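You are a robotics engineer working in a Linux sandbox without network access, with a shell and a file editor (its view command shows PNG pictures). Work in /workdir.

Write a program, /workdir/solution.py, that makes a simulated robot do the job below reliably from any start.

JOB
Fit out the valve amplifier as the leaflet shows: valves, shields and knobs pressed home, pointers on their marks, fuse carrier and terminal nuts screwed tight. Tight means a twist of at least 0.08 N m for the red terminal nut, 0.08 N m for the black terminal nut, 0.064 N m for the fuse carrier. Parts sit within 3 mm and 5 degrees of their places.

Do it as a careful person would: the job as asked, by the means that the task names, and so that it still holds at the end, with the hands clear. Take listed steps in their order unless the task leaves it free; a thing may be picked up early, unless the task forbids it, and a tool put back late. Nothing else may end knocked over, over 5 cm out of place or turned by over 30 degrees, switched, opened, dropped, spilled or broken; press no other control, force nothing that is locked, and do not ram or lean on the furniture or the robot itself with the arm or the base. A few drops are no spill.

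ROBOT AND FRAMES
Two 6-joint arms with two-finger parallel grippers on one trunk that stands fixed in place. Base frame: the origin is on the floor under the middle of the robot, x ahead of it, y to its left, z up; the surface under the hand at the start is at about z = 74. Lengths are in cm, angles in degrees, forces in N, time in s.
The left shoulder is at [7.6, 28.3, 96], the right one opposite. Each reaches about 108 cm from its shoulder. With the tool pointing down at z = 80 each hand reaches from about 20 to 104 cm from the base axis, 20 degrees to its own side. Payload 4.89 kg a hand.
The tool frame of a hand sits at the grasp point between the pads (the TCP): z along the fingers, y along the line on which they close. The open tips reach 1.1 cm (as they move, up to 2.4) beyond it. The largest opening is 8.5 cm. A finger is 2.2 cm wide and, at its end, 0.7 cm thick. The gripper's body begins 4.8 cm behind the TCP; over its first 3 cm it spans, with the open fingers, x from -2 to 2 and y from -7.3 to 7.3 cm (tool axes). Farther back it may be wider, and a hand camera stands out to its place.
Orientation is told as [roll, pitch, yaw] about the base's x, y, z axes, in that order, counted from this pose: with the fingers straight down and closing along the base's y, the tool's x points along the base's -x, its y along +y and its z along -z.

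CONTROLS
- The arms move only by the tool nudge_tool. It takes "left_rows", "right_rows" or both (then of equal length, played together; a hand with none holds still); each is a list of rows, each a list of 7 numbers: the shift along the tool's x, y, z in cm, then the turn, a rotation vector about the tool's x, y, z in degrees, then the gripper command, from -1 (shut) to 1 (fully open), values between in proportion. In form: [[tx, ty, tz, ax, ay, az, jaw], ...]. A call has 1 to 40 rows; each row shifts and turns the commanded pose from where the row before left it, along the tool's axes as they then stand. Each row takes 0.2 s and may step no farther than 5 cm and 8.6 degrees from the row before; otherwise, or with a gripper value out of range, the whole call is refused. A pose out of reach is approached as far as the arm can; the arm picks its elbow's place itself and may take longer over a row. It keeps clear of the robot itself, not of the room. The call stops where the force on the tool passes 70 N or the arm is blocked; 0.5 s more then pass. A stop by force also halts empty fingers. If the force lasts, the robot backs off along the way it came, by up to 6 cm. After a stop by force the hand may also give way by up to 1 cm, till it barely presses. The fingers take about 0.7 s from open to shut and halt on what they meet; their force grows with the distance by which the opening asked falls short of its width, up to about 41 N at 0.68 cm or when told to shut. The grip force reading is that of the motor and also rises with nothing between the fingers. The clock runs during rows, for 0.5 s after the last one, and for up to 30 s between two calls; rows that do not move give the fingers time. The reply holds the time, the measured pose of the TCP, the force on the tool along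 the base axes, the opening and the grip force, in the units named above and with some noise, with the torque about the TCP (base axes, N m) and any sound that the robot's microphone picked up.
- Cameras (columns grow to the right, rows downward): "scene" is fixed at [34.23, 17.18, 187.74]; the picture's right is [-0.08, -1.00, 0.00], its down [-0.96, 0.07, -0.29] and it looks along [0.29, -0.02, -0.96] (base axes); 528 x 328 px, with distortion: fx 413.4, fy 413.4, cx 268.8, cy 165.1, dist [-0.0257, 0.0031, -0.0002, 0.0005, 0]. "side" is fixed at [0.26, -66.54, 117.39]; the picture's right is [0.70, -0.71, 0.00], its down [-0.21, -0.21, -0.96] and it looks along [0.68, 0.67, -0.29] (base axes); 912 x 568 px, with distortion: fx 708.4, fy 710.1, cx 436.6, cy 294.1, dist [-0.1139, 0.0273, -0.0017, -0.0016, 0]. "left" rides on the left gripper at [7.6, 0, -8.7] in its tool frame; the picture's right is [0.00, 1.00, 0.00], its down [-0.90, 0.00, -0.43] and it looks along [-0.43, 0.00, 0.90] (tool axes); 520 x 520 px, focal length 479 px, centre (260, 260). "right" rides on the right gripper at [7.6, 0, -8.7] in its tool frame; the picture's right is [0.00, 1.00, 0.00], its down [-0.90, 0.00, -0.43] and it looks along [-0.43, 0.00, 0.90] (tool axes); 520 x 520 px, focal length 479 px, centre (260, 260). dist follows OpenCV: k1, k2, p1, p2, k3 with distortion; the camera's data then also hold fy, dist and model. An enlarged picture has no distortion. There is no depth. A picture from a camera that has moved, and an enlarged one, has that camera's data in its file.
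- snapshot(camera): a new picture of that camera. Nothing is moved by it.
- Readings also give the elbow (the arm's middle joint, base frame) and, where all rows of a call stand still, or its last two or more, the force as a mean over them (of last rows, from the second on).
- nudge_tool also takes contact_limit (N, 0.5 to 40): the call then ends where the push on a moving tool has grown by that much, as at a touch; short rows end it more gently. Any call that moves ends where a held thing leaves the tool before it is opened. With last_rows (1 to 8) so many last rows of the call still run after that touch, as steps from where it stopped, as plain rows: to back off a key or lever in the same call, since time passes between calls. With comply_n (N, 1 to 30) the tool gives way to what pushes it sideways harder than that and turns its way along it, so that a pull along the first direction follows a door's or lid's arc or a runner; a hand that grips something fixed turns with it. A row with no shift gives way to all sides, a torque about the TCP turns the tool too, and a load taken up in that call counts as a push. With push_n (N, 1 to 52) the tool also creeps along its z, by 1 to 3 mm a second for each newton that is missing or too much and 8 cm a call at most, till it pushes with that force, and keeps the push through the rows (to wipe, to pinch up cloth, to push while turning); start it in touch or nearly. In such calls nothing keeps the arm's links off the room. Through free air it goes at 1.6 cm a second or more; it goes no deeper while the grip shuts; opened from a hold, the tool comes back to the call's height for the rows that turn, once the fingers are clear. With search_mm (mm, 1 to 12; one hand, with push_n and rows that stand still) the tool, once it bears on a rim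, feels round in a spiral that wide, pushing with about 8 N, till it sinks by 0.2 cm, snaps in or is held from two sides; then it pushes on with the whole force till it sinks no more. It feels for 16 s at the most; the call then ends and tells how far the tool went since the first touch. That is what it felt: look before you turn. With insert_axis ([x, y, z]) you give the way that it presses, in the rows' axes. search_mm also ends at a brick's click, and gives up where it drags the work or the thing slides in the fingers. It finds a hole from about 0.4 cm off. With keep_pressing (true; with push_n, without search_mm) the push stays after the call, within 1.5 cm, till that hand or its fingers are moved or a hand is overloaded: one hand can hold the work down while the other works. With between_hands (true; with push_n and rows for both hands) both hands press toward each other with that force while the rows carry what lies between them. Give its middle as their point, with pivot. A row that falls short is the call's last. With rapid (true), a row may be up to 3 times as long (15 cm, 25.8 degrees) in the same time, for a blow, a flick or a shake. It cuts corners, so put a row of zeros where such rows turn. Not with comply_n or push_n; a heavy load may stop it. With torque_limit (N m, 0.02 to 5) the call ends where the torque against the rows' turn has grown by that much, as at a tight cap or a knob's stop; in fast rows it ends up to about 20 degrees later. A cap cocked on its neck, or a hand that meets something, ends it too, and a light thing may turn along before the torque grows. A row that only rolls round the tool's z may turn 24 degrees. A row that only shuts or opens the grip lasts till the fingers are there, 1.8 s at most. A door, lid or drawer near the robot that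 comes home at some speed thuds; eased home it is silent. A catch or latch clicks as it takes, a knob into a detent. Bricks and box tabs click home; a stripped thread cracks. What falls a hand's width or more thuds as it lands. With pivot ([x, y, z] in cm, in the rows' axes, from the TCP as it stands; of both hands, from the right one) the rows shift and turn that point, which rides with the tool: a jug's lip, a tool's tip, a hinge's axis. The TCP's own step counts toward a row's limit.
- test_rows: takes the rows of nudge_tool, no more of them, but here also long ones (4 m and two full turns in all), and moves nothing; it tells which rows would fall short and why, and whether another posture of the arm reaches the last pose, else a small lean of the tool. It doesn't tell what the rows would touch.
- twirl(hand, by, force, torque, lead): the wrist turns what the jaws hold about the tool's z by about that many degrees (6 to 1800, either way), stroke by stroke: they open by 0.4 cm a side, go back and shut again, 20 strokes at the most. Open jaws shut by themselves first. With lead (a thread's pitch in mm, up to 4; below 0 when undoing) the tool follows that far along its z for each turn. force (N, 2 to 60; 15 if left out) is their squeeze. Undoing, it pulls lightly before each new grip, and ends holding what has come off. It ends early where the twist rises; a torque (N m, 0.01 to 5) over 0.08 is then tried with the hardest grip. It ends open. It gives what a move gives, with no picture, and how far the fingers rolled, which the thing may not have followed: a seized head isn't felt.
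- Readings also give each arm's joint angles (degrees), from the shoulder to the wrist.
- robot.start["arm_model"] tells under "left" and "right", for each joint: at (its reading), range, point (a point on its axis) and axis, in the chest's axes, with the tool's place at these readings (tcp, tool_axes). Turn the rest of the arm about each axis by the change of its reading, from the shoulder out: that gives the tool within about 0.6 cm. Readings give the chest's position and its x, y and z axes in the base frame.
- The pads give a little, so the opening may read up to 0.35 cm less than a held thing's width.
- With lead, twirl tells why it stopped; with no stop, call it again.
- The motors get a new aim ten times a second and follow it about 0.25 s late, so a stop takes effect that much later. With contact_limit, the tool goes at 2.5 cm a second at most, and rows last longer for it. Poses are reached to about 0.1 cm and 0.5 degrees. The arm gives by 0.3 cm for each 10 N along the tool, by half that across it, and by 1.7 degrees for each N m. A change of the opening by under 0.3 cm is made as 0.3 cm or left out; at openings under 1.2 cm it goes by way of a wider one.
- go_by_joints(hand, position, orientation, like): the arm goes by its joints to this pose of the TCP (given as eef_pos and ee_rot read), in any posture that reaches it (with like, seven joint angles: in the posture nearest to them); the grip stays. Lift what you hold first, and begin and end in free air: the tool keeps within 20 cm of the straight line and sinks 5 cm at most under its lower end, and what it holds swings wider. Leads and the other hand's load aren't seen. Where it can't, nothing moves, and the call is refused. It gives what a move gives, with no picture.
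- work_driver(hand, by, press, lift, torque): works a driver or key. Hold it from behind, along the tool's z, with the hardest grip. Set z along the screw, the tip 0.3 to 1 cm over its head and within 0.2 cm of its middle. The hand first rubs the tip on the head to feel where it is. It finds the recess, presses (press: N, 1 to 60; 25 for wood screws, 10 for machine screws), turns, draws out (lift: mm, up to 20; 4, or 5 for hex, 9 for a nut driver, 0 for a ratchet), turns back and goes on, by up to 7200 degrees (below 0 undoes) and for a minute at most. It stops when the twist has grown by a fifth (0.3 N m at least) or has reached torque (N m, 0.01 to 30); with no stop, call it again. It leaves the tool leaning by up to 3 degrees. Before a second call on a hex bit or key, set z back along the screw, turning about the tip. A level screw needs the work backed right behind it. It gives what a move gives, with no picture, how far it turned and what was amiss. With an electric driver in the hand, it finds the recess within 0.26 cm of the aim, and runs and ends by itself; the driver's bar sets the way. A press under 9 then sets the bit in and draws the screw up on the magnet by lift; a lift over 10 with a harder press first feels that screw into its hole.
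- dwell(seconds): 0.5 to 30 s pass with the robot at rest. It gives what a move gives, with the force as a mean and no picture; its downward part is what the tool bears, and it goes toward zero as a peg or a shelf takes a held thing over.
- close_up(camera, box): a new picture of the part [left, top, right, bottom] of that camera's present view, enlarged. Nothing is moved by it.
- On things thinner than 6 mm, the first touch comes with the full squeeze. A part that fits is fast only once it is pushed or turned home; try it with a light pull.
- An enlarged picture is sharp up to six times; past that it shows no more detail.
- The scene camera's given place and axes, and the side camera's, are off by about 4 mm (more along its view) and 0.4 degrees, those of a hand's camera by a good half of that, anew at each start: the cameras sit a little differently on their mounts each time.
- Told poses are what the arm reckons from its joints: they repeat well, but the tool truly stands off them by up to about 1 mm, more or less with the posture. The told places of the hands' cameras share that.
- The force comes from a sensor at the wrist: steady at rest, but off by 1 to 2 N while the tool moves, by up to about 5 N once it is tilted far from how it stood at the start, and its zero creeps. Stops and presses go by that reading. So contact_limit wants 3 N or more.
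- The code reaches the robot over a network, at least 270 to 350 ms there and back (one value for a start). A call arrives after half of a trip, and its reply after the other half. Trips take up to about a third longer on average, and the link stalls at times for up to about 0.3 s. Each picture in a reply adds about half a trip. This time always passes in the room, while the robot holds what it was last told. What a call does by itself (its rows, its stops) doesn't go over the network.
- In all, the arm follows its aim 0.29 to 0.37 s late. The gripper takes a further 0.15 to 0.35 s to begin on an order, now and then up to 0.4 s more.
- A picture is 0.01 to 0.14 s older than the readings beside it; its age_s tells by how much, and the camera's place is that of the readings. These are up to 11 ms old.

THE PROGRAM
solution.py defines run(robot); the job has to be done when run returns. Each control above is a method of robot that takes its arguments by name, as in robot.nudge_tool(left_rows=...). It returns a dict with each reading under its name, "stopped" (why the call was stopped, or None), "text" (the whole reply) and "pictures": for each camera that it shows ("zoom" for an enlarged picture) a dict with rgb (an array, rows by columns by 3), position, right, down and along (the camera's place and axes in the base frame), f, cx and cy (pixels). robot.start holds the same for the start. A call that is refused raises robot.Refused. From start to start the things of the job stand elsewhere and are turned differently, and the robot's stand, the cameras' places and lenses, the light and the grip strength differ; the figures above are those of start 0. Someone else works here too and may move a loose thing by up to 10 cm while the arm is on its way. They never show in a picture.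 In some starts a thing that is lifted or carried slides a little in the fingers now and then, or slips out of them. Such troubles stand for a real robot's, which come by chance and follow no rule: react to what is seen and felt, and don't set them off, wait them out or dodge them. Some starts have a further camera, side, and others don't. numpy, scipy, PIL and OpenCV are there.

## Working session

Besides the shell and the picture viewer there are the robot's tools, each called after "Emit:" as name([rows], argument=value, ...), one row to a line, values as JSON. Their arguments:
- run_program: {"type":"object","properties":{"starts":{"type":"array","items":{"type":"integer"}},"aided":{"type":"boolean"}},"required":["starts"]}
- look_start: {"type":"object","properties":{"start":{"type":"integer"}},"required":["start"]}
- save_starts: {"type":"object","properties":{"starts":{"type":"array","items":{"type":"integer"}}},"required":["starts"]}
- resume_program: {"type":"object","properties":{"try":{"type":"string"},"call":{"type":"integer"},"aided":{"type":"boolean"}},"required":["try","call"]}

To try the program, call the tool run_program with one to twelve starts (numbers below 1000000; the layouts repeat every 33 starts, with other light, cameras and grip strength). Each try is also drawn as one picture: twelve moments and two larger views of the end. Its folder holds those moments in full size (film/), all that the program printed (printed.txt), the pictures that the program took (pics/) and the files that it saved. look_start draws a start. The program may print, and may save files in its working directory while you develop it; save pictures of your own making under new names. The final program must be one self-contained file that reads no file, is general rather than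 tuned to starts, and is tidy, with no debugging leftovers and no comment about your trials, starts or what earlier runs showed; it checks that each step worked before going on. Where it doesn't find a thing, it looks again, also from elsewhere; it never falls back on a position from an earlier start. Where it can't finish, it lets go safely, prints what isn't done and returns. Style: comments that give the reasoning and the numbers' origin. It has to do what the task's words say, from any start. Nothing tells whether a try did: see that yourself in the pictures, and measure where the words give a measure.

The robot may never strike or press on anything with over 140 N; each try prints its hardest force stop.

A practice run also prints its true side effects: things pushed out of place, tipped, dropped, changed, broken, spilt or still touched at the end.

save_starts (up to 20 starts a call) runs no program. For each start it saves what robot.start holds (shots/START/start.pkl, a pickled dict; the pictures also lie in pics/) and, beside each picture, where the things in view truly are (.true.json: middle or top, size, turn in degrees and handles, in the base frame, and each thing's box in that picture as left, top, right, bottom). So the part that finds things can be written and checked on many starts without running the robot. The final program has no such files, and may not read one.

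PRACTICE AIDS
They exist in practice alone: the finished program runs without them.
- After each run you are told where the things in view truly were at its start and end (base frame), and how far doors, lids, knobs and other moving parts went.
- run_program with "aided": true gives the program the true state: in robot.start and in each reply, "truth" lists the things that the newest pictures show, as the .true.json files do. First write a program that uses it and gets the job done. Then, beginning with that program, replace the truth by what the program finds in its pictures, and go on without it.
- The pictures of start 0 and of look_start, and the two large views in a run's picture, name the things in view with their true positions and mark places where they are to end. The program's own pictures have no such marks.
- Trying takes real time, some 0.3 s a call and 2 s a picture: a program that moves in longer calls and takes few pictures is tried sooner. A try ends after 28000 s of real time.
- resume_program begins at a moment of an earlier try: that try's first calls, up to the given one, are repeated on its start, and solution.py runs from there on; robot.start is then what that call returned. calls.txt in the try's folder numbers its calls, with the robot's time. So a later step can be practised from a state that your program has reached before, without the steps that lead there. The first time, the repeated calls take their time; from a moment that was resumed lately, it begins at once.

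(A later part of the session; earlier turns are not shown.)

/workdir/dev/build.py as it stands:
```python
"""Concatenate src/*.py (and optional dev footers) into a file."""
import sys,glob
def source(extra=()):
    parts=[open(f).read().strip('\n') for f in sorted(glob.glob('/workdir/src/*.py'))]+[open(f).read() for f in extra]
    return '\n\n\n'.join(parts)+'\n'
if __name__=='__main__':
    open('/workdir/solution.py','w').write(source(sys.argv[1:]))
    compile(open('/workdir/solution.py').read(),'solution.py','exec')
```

```bash
cd /workdir; cat src/85_handling.py
```

```text
# ----------------------------------------------------------------------------
# Handling the parts
# ----------------------------------------------------------------------------

# A held part waits this far above its seat while it is measured.
HOVER = 1.3
# Push fits take 45 N at the most, and the force sensor is off by a few newtons.
FINGER_PUSH = 49


class Fitter:
    """The moves that touch a part."""

    def __init__(self, link, bench, arms, scout, planner):
        self.link, self.bench, self.arms = link, bench, arms
        self.scout, self.planner = scout, planner

    def approach(self, part, plan):
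        """Lowers the hand onto a loose part, after a last look at it. Gives the arm,
        the pose from which it came down, and the part's pose in the tool frame."""
        arm = self.arms[plan.hand]
        arm.other.park()
        arm.asked_opening = plan.opening
        arm.travel(plan.pick.above)
        view = self.scout.prepare(arm.picture())
        seen = self.scout.confirm(part, view)
        change = compose(seen.pose, inverse(part.pose))
        tool, above = (view.aim(compose(change, pose)) for pose in plan.pick)
        part.pose = seen.pose
        if arm.feel(above, tool, 0.4):
            # Just short of the goal it is only the ground under the fingertips. They
            # need a little room, since they reach farther as they shut.
            if length(arm.pose.p - tool.p) > 0.35:
                arm.move(above)
                raise Trouble(f"the hand met something on its way to the {part.shape.name}")
            room = tip_reach(plan.width) - tip_reach(plan.opening) + 0.1
            arm.move(shifted(arm.pose, room * unit(above.p - tool.p)))
        return arm, above, compose(inverse(arm.pose), view.aim(part.pose))

    def pick(self, part, plan):
        """Takes the part and lifts it. Gives the arm."""
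        with self.planner.trying(plan.pick):
            arm, above, pose = self.approach(part, plan)
            arm.grip(0)
            # The opening may read up to 0.35 cm less than the width.
            if not -0.4 < (opening := arm.opening) - plan.width < 0.25:
                arm.grip(plan.opening)
                arm.move(above)
                raise Trouble(f"the fingers shut to {opening:.1f} cm on the {part.shape.name}")
            arm.take(Part(part.shape, pose))
            self.bench.parts.remove(part)
            arm.move(above)
        return arm

    def stroke(self, part, plan):
        """Rolls or shoves a part over its ground, unless something holds it up."""
        # Should the like be called for again, then this one has not done it.
        self.planner.failed.append(plan.pick.tool)
        arm = self.approach(part, plan)[0]
        start = arm.pose
        if not plan.rolls:
            arm.feel(start, shifted(start, plan.by), 0.4)
            arm.move(shifted(arm.pose, -SHOVE_GAP * unit(plan.by)))
        elif arm.feel(start, shifted(start, -0.7 * UP), 0.1):
            arm.wipe(plan.by)
        part.pose = shifted(part.pose, (arm.pose.p - start.p) * (X + Y) / (1 + plan.rolls))
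        self.withdraw(arm)

    def leave(self, arm, seat=None):
        """Notes the held part as standing where it is now."""
        part = replace(arm.load(), seat=seat)
        self.bench.parts.append(part)
        arm.held = None
        return part

    def withdraw(self, arm):
        arm.move(raised(arm.hand, arm.pose, arm.pose.p[2] + APPROACH))

    def put_down(self, arm):
        """Sets the held part down at a free place, feeling for the table."""
        arm.other.park()
        width = arm.opening
        stop = self.planner.put_down(arm.hand, arm.held, round(width, 1))
        with self.planner.trying(stop):
            arm.travel(stop.above)
        if not arm.feel(stop.above, shifted(stop.tool, DROP * UP), 0.4):
            arm.feel(arm.pose, shifted(stop.tool, -2 * DROP * UP), 0.15)
        self.leave(arm)
        self.let_go(arm, width)

    def line_up(self, arm, step, seat):
        """The pose of the tool that holds the part just over its seat. The pictures show
        both, so that the errors of the cameras' places drop out. If that pose is far from
        the present one, the hand goes there and looks again."""
        name = step.shape.name
        for _ in range(4):
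            views = [self.scout.view_of_seat(arm, seat), *self.scout.side_views(arm, seat)]
            seen, edges = in_hand(arm.held, views)
            if edges < LEAST_MERIT:
                raise Trouble(f"the {name} can't be made out between the fingers")
            arm.held = seen
            now = compose(views[0].tool, seen.pose)
            goal = shifted(self.bench.home(step, seat), (step.rim - step.home + HOVER) * UP)
            if step.shape is not KNOB:
                goal = Pose(goal.p, swung(now, UP, now.p).R)
            tool = views[0].aim(compose(goal, inverse(seen.pose)))
            ends = stack([tool, shifted(tool, -HOVER * UP)])
            if arm.room(ends, arm.obstacles(), with_load=False).min() < -0.1:
                raise Trouble(f"the {name} has slid too far in the fingers")
            if length(goal.p - now.p) < 0.45 and length(turn_between(goal.R, now.R)) < 3:
                return tool
            arm.move(tool)
        raise Trouble(f"the {name} does not come to rest over the {seat.name}")

    def insert(self, arm, step, seat):
        """Lowers the held part into its seat. A push fit is pushed home as far as the
        grip can, and a threaded part is set on its thread. Gives the part."""
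        snaps, travel = self.link.snaps, step.travel
        for attempt in range(3):
            start = self.line_up(arm, step, seat)
            end = shifted(start, -(HOVER + travel) * UP)
            arm.feel(start, shifted(end, -0.6 * UP), 0.2 if travel < 3 else 0.3)
            short = arm.pose.p[2] - end.p[2]
            # A shield has half a millimetre of play round its socket, so it has to feel its
            # way over that. Other parts do so only as a last resort, since it tugs at the chassis.
            if short > 0.5 and (attempt == 2 or (step.shape is SHIELD and short < 1.3)):
                arm.push(step.push, search_mm=3)
            elif short > 0.2 or not step.thread:
                arm.push(step.push)
            short, snapped = arm.pose.p[2] - end.p[2], self.link.snaps > snaps
            # A nut that goes down too far has gone beside its post.
            if abs(short) < 0.35 if step.thread else snapped or short < min(travel - 0.3, 1.3):
                return self.leave(arm, seat)
            arm.move(start)
        raise Trouble(f"the {step.shape.name} does not find its way onto the {seat.name}")

    def set_in(self, part, step, seat, plan):
        """Takes a loose part to its seat, and makes it fast there if that grip can. Gives the
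        seated part and the arm."""
        arm = self.pick(part, plan)
        arm.travel(raised(arm.hand, plan.put.tool, plan.put.tool.p[2] + step.travel + HOVER))
        snaps = self.link.snaps
        with self.planner.trying(plan.put):
            part = self.insert(arm, step, seat)
        if step.thread and angle(arm.pose.R[:, 2], -UP) < 2:
            self.screw(part, step, arm)
        else:
            arm.grip(plan.opening)
            self.withdraw(arm)
            # Only now is it sure that the hand has not pulled it out again.
            part.fast = not step.thread and self.link.snaps > snaps
        return part, arm

    def come_down(self, part, height, width, **wishes):
        """Lowers a hand from above till its fingertips are at this height on a part that
        stands on its seat: open round it if it is this wide there, else shut. Gives the arm."""
        tips = part.pose.p + height * part.axis
        hand, stop = self.planner.from_above(part, tips, width, 0.55 if width else 0.05, **wishes)
        if hand is None:
            raise Trouble(f"no hand can get at the {part.shape.name} from above")
        arm = self.arms[hand]
        arm.other.park()
        with self.planner.trying(stop):
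            arm.travel(shifted(stop.above, 0.5 * UP))
            arm.grip(width and width + 1.1)
            view = self.scout.view_of_seat(arm, part.seat)
            tool, above = map(view.aim, stop)
            if arm.feel(above, tool, 0.3) and width and arm.pose.p[2] > tool.p[2] + 0.4:
                raise Trouble(f"the hand met something on its way to the {part.shape.name}")
        return arm

    def surround(self, part, **wishes):
        return self.come_down(part, part.shape.handle, part.shape.handle_width, **wishes)

    def let_go(self, arm, width):
        arm.grip(width + 1.1)
        self.withdraw(arm)

    def press(self, part, step):
        """Presses a part home with the shut fingertips on its top. No push fit takes more
        than this, so one that is felt to be right down is fast. Gives the arm."""
        arm = self.come_down(part, part.shape.length, 0)
        top = self.bench.home(step, part.seat).p[2] + part.shape.length
        part.fast = abs(arm.push(FINGER_PUSH) - top) < 0.4
        self.withdraw(arm)
        return arm

    def straighten(self, part, step):
        """Sets a part upright that leans in its seat, and pushes it in. The open fingers
        nudge it over its foot before they shut. Gives the arm."""
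        # If it is fast already, its snap has been counted.
        lean, snaps = part.axis * (X + Y), self.link.snaps - part.fast
        arm = self.surround(part, closing=unit(lean))
        arm.feel(arm.pose, shifted(arm.pose, -part.shape.handle * lean), 0.1)
        arm.grip(0)
        arm.push(step.push)
        self.let_go(arm, part.shape.handle_width)
        part.fast = self.link.snaps > snaps
        return arm

    def screw(self, part, step, arm=None):
        """Screws a part tight, with the hand that still holds it from above if there
        is one. Gives the arm."""
        arm = arm or self.surround(part, rolls=range(0, 181, 15))
        if part.fast:
            # It went tight before it was home, so it sits askew: back it off first.
            arm.twirl(-720, 2 * step.torque)
        # A call gives about three turns, and the longest thread has six and a half.
        # It is tight once a fresh grip can't turn it any farther.
        rolled = (arm.twirl(1800, step.torque) for _ in range(7))
        part.fast = any(degrees is not None and degrees < 60 for degrees in rolled)
        self.withdraw(arm)
        return arm

    def turn_to_mark(self, knob):
        """Turns a knob on its shaft till it points at its mark. Gives the arm."""
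        error = self.bench.pointer_error(knob)
        arm = self.surround(knob, rolls=(0, -15 * round(error / 15)))
        arm.grip(0)
        arm.move(Pose(arm.pose.p, turn(error * UP) @ arm.pose.R))
        self.let_go(arm, KNOB.handle_width)
        return arm
```

```bash
cd /workdir; cat src/70_arms.py
```

```text
# ----------------------------------------------------------------------------
# Moving the arms
# ----------------------------------------------------------------------------

# Per row: a little under the 5 cm and 8.6 degrees that nudge_tool allows.
FREE_STEP, CARRY_STEP, NEAR_STEP, TURN_STEP = 4.7, 3.5, 2.0, 8.2
MAX_ROWS = 40
# Room kept on the way. The arm cuts corners and lags, by up to a centimetre.
TRAVEL_ROOM = 1.6
# The growth of the force that counts as a touch; the sensor is off by 2 N on the move.
TOUCH = 4.5

# Where an idle hand waits: off the table's front corner, out of the other one's way.
PARKED = {hand: Pose(np.array([33, SIDE[hand] * 58, TABLE_HEIGHT + 30]), tool_axes(0, 0, 0)) for hand in HANDS}

# Directions from which a camera may look at a place: up to 66 degrees off the vertical.
LOOKOUTS = np.vstack([leaning(lean, middles(min(lean // 2 + 1, 20)) * 360) for lean in range(0, 67, 11)])


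def line(start, end):
    """The straight path between two poses, as a function of 0..1."""
    about = turn_between(start.R, end.R)
    return lambda t: Pose(start.p + t[:, None] * (end.p - start.p), start.R @ turn(t[:, None] * about))


def joint_path(hand, poses):
    """The path through these poses that is straight in the joints, so that it
    stays within reach and within the joints' ranges."""
    joints = posture(hand, stack(poses)).joints
    way = np.append(0, np.cumsum(length(np.diff(joints, axis=0) * [1, 1, 1, 0.4, 0.4, 0.2]) + 1e-6))
    return lambda t: tool_pose(hand, np.stack([np.interp(t * way[-1], way, q) for q in joints.T], -1))


def paced(path, step):
    """Poses along a path, a row apart, with a gentle start and end."""
    t = np.linspace(0, 1, 301)
    poses = path(t)
    effort = np.maximum(length(np.diff(poses.p, axis=0)) / step,
                        length(turn_between(poses.R[:-1], poses.R[1:])) / TURN_STEP)
    effort = np.append(0, np.cumsum(effort + 1e-9))
    for count in itertools.count(1):
        pace = np.minimum(1, 0.4 * np.minimum(np.arange(count) + 1, count - np.arange(count)))
        if pace.sum() >= effort[-1]:
            return path(np.interp(np.cumsum(pace) * effort[-1] / pace.sum(), effort, t))


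def inward(hand, point):
    """The level direction from a point to the arm's shoulder."""
    return unit((SHOULDER * [1, SIDE[hand], 1] - point) * [1, 1, 0])


def raised(hand, pose, height):
    """The pose lifted to this height, and drawn towards the shoulder as far as it
    must be to stay within reach."""
    p = pose.p + max(height - pose.p[2], 0) * UP + np.arange(0, 30, 0.5)[:, None] * inward(hand, pose.p)
    reached = posture(hand, Pose(p, np.broadcast_to(pose.R, (len(p), 3, 3)))).slack > -1
    return Pose(p[reached.argmax()], pose.R) if reached.any() else pose


class Link:
    """The robot's controls and its newest readings."""

    def __init__(self, robot):
        self.robot, self.reading = robot, robot.start
        self.snaps = 0  # how often a push fit was heard to snap in, less how often one popped out

    def call(self, control, **arguments):
        try:
            reply = getattr(self.robot, control)(**arguments)
        except self.robot.Refused as refusal:
            raise Trouble(f"{control} was refused: {refusal}") from None
        if "left_eef_pos" in reply:
            self.reading = reply
        heard = str(reply.get("heard"))
        self.snaps += heard.count("snap") - heard.count("pop")
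        return reply


class Arm:
    def __init__(self, hand, link, bench):
        self.hand, self.link, self.bench = hand, link, bench
        self.other = None
        self.asked_opening = FULL_OPENING
        self.held, self.held_width = None, 0.0
        self.mount = IDENTITY  # how the camera sits against its told place
        self.balked = []  # places to look from that it set out for and did not reach

    def read(self, name):
        return np.array(self.link.reading[f"{self.hand}_{name}"], float)

    @property
    def pose(self):
        return Pose(self.read("eef_pos"), tool_axes(*self.read("ee_rot")))

    @property
    def opening(self):
        return float(np.clip(self.read("grip_width"), 0, FULL_OPENING))

    def solids(self):
        return arm_solids(self.hand, self.pose, self.opening)

    def load(self):
        """What the hand holds, where it is now."""
        return self.held and Part(self.held.shape, compose(self.pose, self.held.pose))

    def obstacles(self):
        # While the other arm works, this one gives it a wide berth: the robot's own
        # guard stops the arms well before they would touch.
        berth = 5.0 if self.other.held else 0.0
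        other = [replace(solid, half=solid.half + berth) for solid in self.other.solids()]
        return self.bench.obstacles() + self.bench.cloths + other

    def room(self, poses, obstacles, opening=None, with_load=True):
        """For each pose, the least gap between the obstacles and the arm, the
        hand and what it carries; -1 if it is out of reach."""
        if opening is None:
            opening = self.opening if self.held else self.asked_opening
        centres, radii = hand_spheres(opening)
        if self.held and with_load:
            load, load_radii = self.held.spheres()
            centres, radii = np.vstack([centres, load]), np.append(radii, load_radii)
        arm_centres, arm_radii = arm_spheres(self.hand, poses)
        gap = clearance(obstacles, np.concatenate([place(poses, centres), arm_centres], -2),
                        np.append(radii, arm_radii))
        return np.where(posture(self.hand, poses).slack > -5, gap, -1)

    def rows(self, *legs):
        """Rows from the present pose through these stacks of poses."""
        p, R = map(np.concatenate, zip(stack([self.pose]), *legs))
        shifts = (np.diff(p, axis=0)[:, None] @ R[:-1])[:, 0]
        return [self.row(*step) for step in zip(shifts, turn_between(R[:-1], R[1:]))]

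    def row(self, shift=(0, 0, 0), about=(0, 0, 0)):
        jaw = np.clip(2 * self.asked_opening / FULL_OPENING - 1, -1, 1)
        return [float(a) for a in (*shift, *about, jaw)]

    def nudge(self, rows, **options):
        for first in range(0, len(rows), MAX_ROWS):
            reply = self.link.call("nudge_tool", **{self.hand + "_rows": rows[first:first + MAX_ROWS]},
                                   **options)
            if reply["stopped"]:
                break
        return reply

    def follow(self, path, step):
        """Runs along a path through free air, and checks that it got there."""
        poses = paced(path, step)
        reply = self.nudge(self.rows(poses) + [self.row()])
        self.check_grip()
        if reply["stopped"]:
            raise Trouble(f"the {self.hand} arm was stopped on its way: {reply['stopped']}")
        if length(self.pose.p - poses.p[-1]) > 1.5:
            raise Trouble(f"the {self.hand} arm fell short of where it was sent")

    def move(self, goal, step=NEAR_STEP):
        self.follow(line(self.pose, goal), step)

    def feel(self, start, goal, step):
        """Goes to a start close by and from there straight to the goal, unless it
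        touches something first; tells whether it did."""
        legs = paced(line(self.pose, start), step), paced(line(start, goal), step)
        reply = self.nudge(self.rows(*legs), contact_limit=TOUCH)
        self.check_grip()
        return bool(reply["stopped"])

    def push(self, force, **search):
        """Pushes straight down with this force, and eases off again. Gives the
        height of the fingertips under the load."""
        down = -self.pose.R[2]
        # The tool creeps the faster the more force is missing, so a hard push
        # is made in two stages, lest it overshoot.
        for stage in (force / 2, force) if force > 35 else (force,):
            self.nudge([self.row()] * 8, push_n=stage, insert_axis=down.tolist(), **search)
        self.check_grip()
        height = self.pose.p[2] - tip_reach(self.opening) * down[2]
        # The arm gives 0.3 cm for each 10 N. A search takes that load off by itself.
        if not search:
            self.nudge([self.row(-0.016 * force * down)] * 2)
        return height

    def wipe(self, by):
        """Shifts the tool slowly while it bears down lightly on what it touches."""
        rows = [self.row()] * 3 + self.rows(paced(line(self.pose, shifted(self.pose, by)), 0.25))
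        self.nudge(rows + [self.row()] * 3, push_n=TOUCH, insert_axis=(-self.pose.R[2]).tolist())

    def grip(self, opening):
        self.asked_opening = opening
        return self.nudge([self.row()])

    def take(self, part):
        """Notes a part that the fingers have shut on, and so drawn into their middle plane."""
        by_ends = abs(part.axis[1]) > 0.7
        pose = swung(part.pose, unit(part.axis * (Y if by_ends else X + UP)), part.middle)
        self.held, self.held_width = Part(part.shape, shifted(pose, -part.middle * Y)), self.opening

    def holds(self):
        return self.opening > 0.6 * self.held_width

    def check_grip(self):
        if self.held and "left the tool" in (self.link.reading["stopped"] or ""):
            # The call ended at once; only when the fingers have had time to shut does the opening tell.
            self.grip(0)
        if self.held and not self.holds():
            raise Trouble(f"the {self.held.shape.name} has slipped out of the fingers")

    def twirl(self, degrees, torque):
        """Turns what is between the fingers along its thread. Gives how far the fingers
        rolled before the twist rose to this torque, or None if it never did."""
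        reply = self.link.call("twirl", hand=self.hand, by=degrees, force=15, torque=torque,
                               lead=float(np.sign(degrees)) * THREAD_PITCH)
        self.asked_opening = self.opening
        return abs(reply["fingers rolled"]) if "torque" in (reply["stopped"] or "") else None

    def in_the_open(self, pose, obstacles):
        """The pose, lifted straight up out of a narrow place if it is in one."""
        lifted = stack([raised(self.hand, pose, pose.p[2] + k) for k in range(12)])
        room = self.room(lifted, obstacles)
        room[np.minimum.accumulate(room) < min(room[0], 0.5) - 0.3] = -1
        return pick_out(lifted, np.minimum(room, TRAVEL_ROOM + 0.4).argmax())

    def route(self, start, goal, obstacles):
        """The lowest free path between two poses, or None. A low path is short,
        and what may slip from the fingers on it does not fall far."""
        ends = self.room(stack([start, goal]), obstacles) - 0.15
        halfway = pick_out(joint_path(self.hand, [start, goal])(np.array([0.5])), 0)
        for height, back in ((0, 0), (8, 0), (13, 0), (18, 0), (23, 0), (18, 15), (29, 0),
                             (29, 15), (36, 0), (36, 25), (45, 10)):
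            height += TABLE_HEIGHT
            stops = [start, raised(self.hand, start, height), raised(self.hand, goal, height), goal]
            if back:
                stops.insert(2, raised(self.hand, shifted(halfway, -back * X), height))
            path = joint_path(self.hand, stops)
            poses = path(np.linspace(0, 1, 70))
            # Near its ends a path can't have more room than they have.
            wanted = np.minimum.reduce([np.full(70, TRAVEL_ROOM)] + [
                room + 0.15 * length(poses.p - end.p) for room, end in zip(ends, (start, goal))])
            if (self.room(poses, obstacles) >= wanted).all():
                return path
        return None

    def try_travel(self, goal):
        """Goes to the goal if there is a free way; tells whether there was. Narrow
        places are left and entered in moves of their own, which cut no corners."""
        obstacles = self.obstacles()
        start, end = (self.in_the_open(pose, obstacles) for pose in (self.pose, goal))
        path = self.route(start, end, obstacles)
        if path is not None:
            if length(start.p - self.pose.p) > 0.5:
                self.move(start)
            self.follow(path, CARRY_STEP if self.held else FREE_STEP)
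            if length(end.p - goal.p) > 0.5:
                self.move(goal)
        return path is not None

    def travel(self, goal):
        if not self.try_travel(goal):
            raise Trouble(f"there is no free way for the {self.hand} arm")

    def park(self):
        if length(self.pose.p - PARKED[self.hand].p) > 5:
            self.travel(PARKED[self.hand])

    def look_at(self, target, distance, cost, facing=None):
        """Goes to the best free pose from which the camera looks at the target; tells whether
        there is one. `cost` rates the camera's places; 1 is worth as much as a 120 degree move."""
        rolls = np.arange(0, 360, 30)
        eyes = np.repeat(target + distance * LOOKOUTS, len(rolls), 0)
        axes = axes_about(unit(target - eyes), X) @ turn(np.tile(rolls, len(LOOKOUTS))[:, None] * UP)
        poses = compose(Pose(eyes, axes), inverse(CAMERA))
        there = posture(self.hand, poses)
        way = np.abs(there.joints - posture(self.hand, self.pose).joints).max(-1)
        costs = np.repeat(cost(target + distance * LOOKOUTS), len(rolls)) + way / 120
        costs += sum(3 * (length(poses.p - p) < 10) for p in self.balked)
        if facing is not None:
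            costs += angle(axes[..., 1] * [1, 1, 0], facing) / 30
        order = [k for k in np.argsort(costs) if there.slack[k] > 2 and np.isfinite(costs[k])]
        obstacles = self.obstacles()
        for first in range(0, len(order), 30):
            batch = pick_out(poses, order[first:first + 30])
            # The fingers must be free to open and to shut there.
            rooms = [self.room(batch, obstacles, opening) for opening in np.linspace(0, FULL_OPENING, 3)]
            free = np.min(rooms, 0) > TRAVEL_ROOM + 0.6
            goal = pick_out(batch, free.argmax())
            try:
                if free.any() and self.try_travel(goal):
                    return True
            except Trouble:
                self.balked.append(goal.p)
                raise
        return False

    def picture(self, enlarged=False):
        if enlarged:
            picture = self.link.call("close_up", camera=self.hand, box=[130, 130, 390, 390])["pictures"]["zoom"]
        else:
            picture = self.link.call("snapshot", camera=self.hand)["pictures"][self.hand]
        view = View(picture, self.hand, self.mount)
        view.reading = self.pose
        view.blockers = finger_solids(view.tool, self.opening) + self.other.solids()
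        return view
```

```bash
cd /workdir; cp -r src dev/src_v8; python dev/build.py dev/log.py; wc -l solution.py
```

```text
2862 solution.py
```

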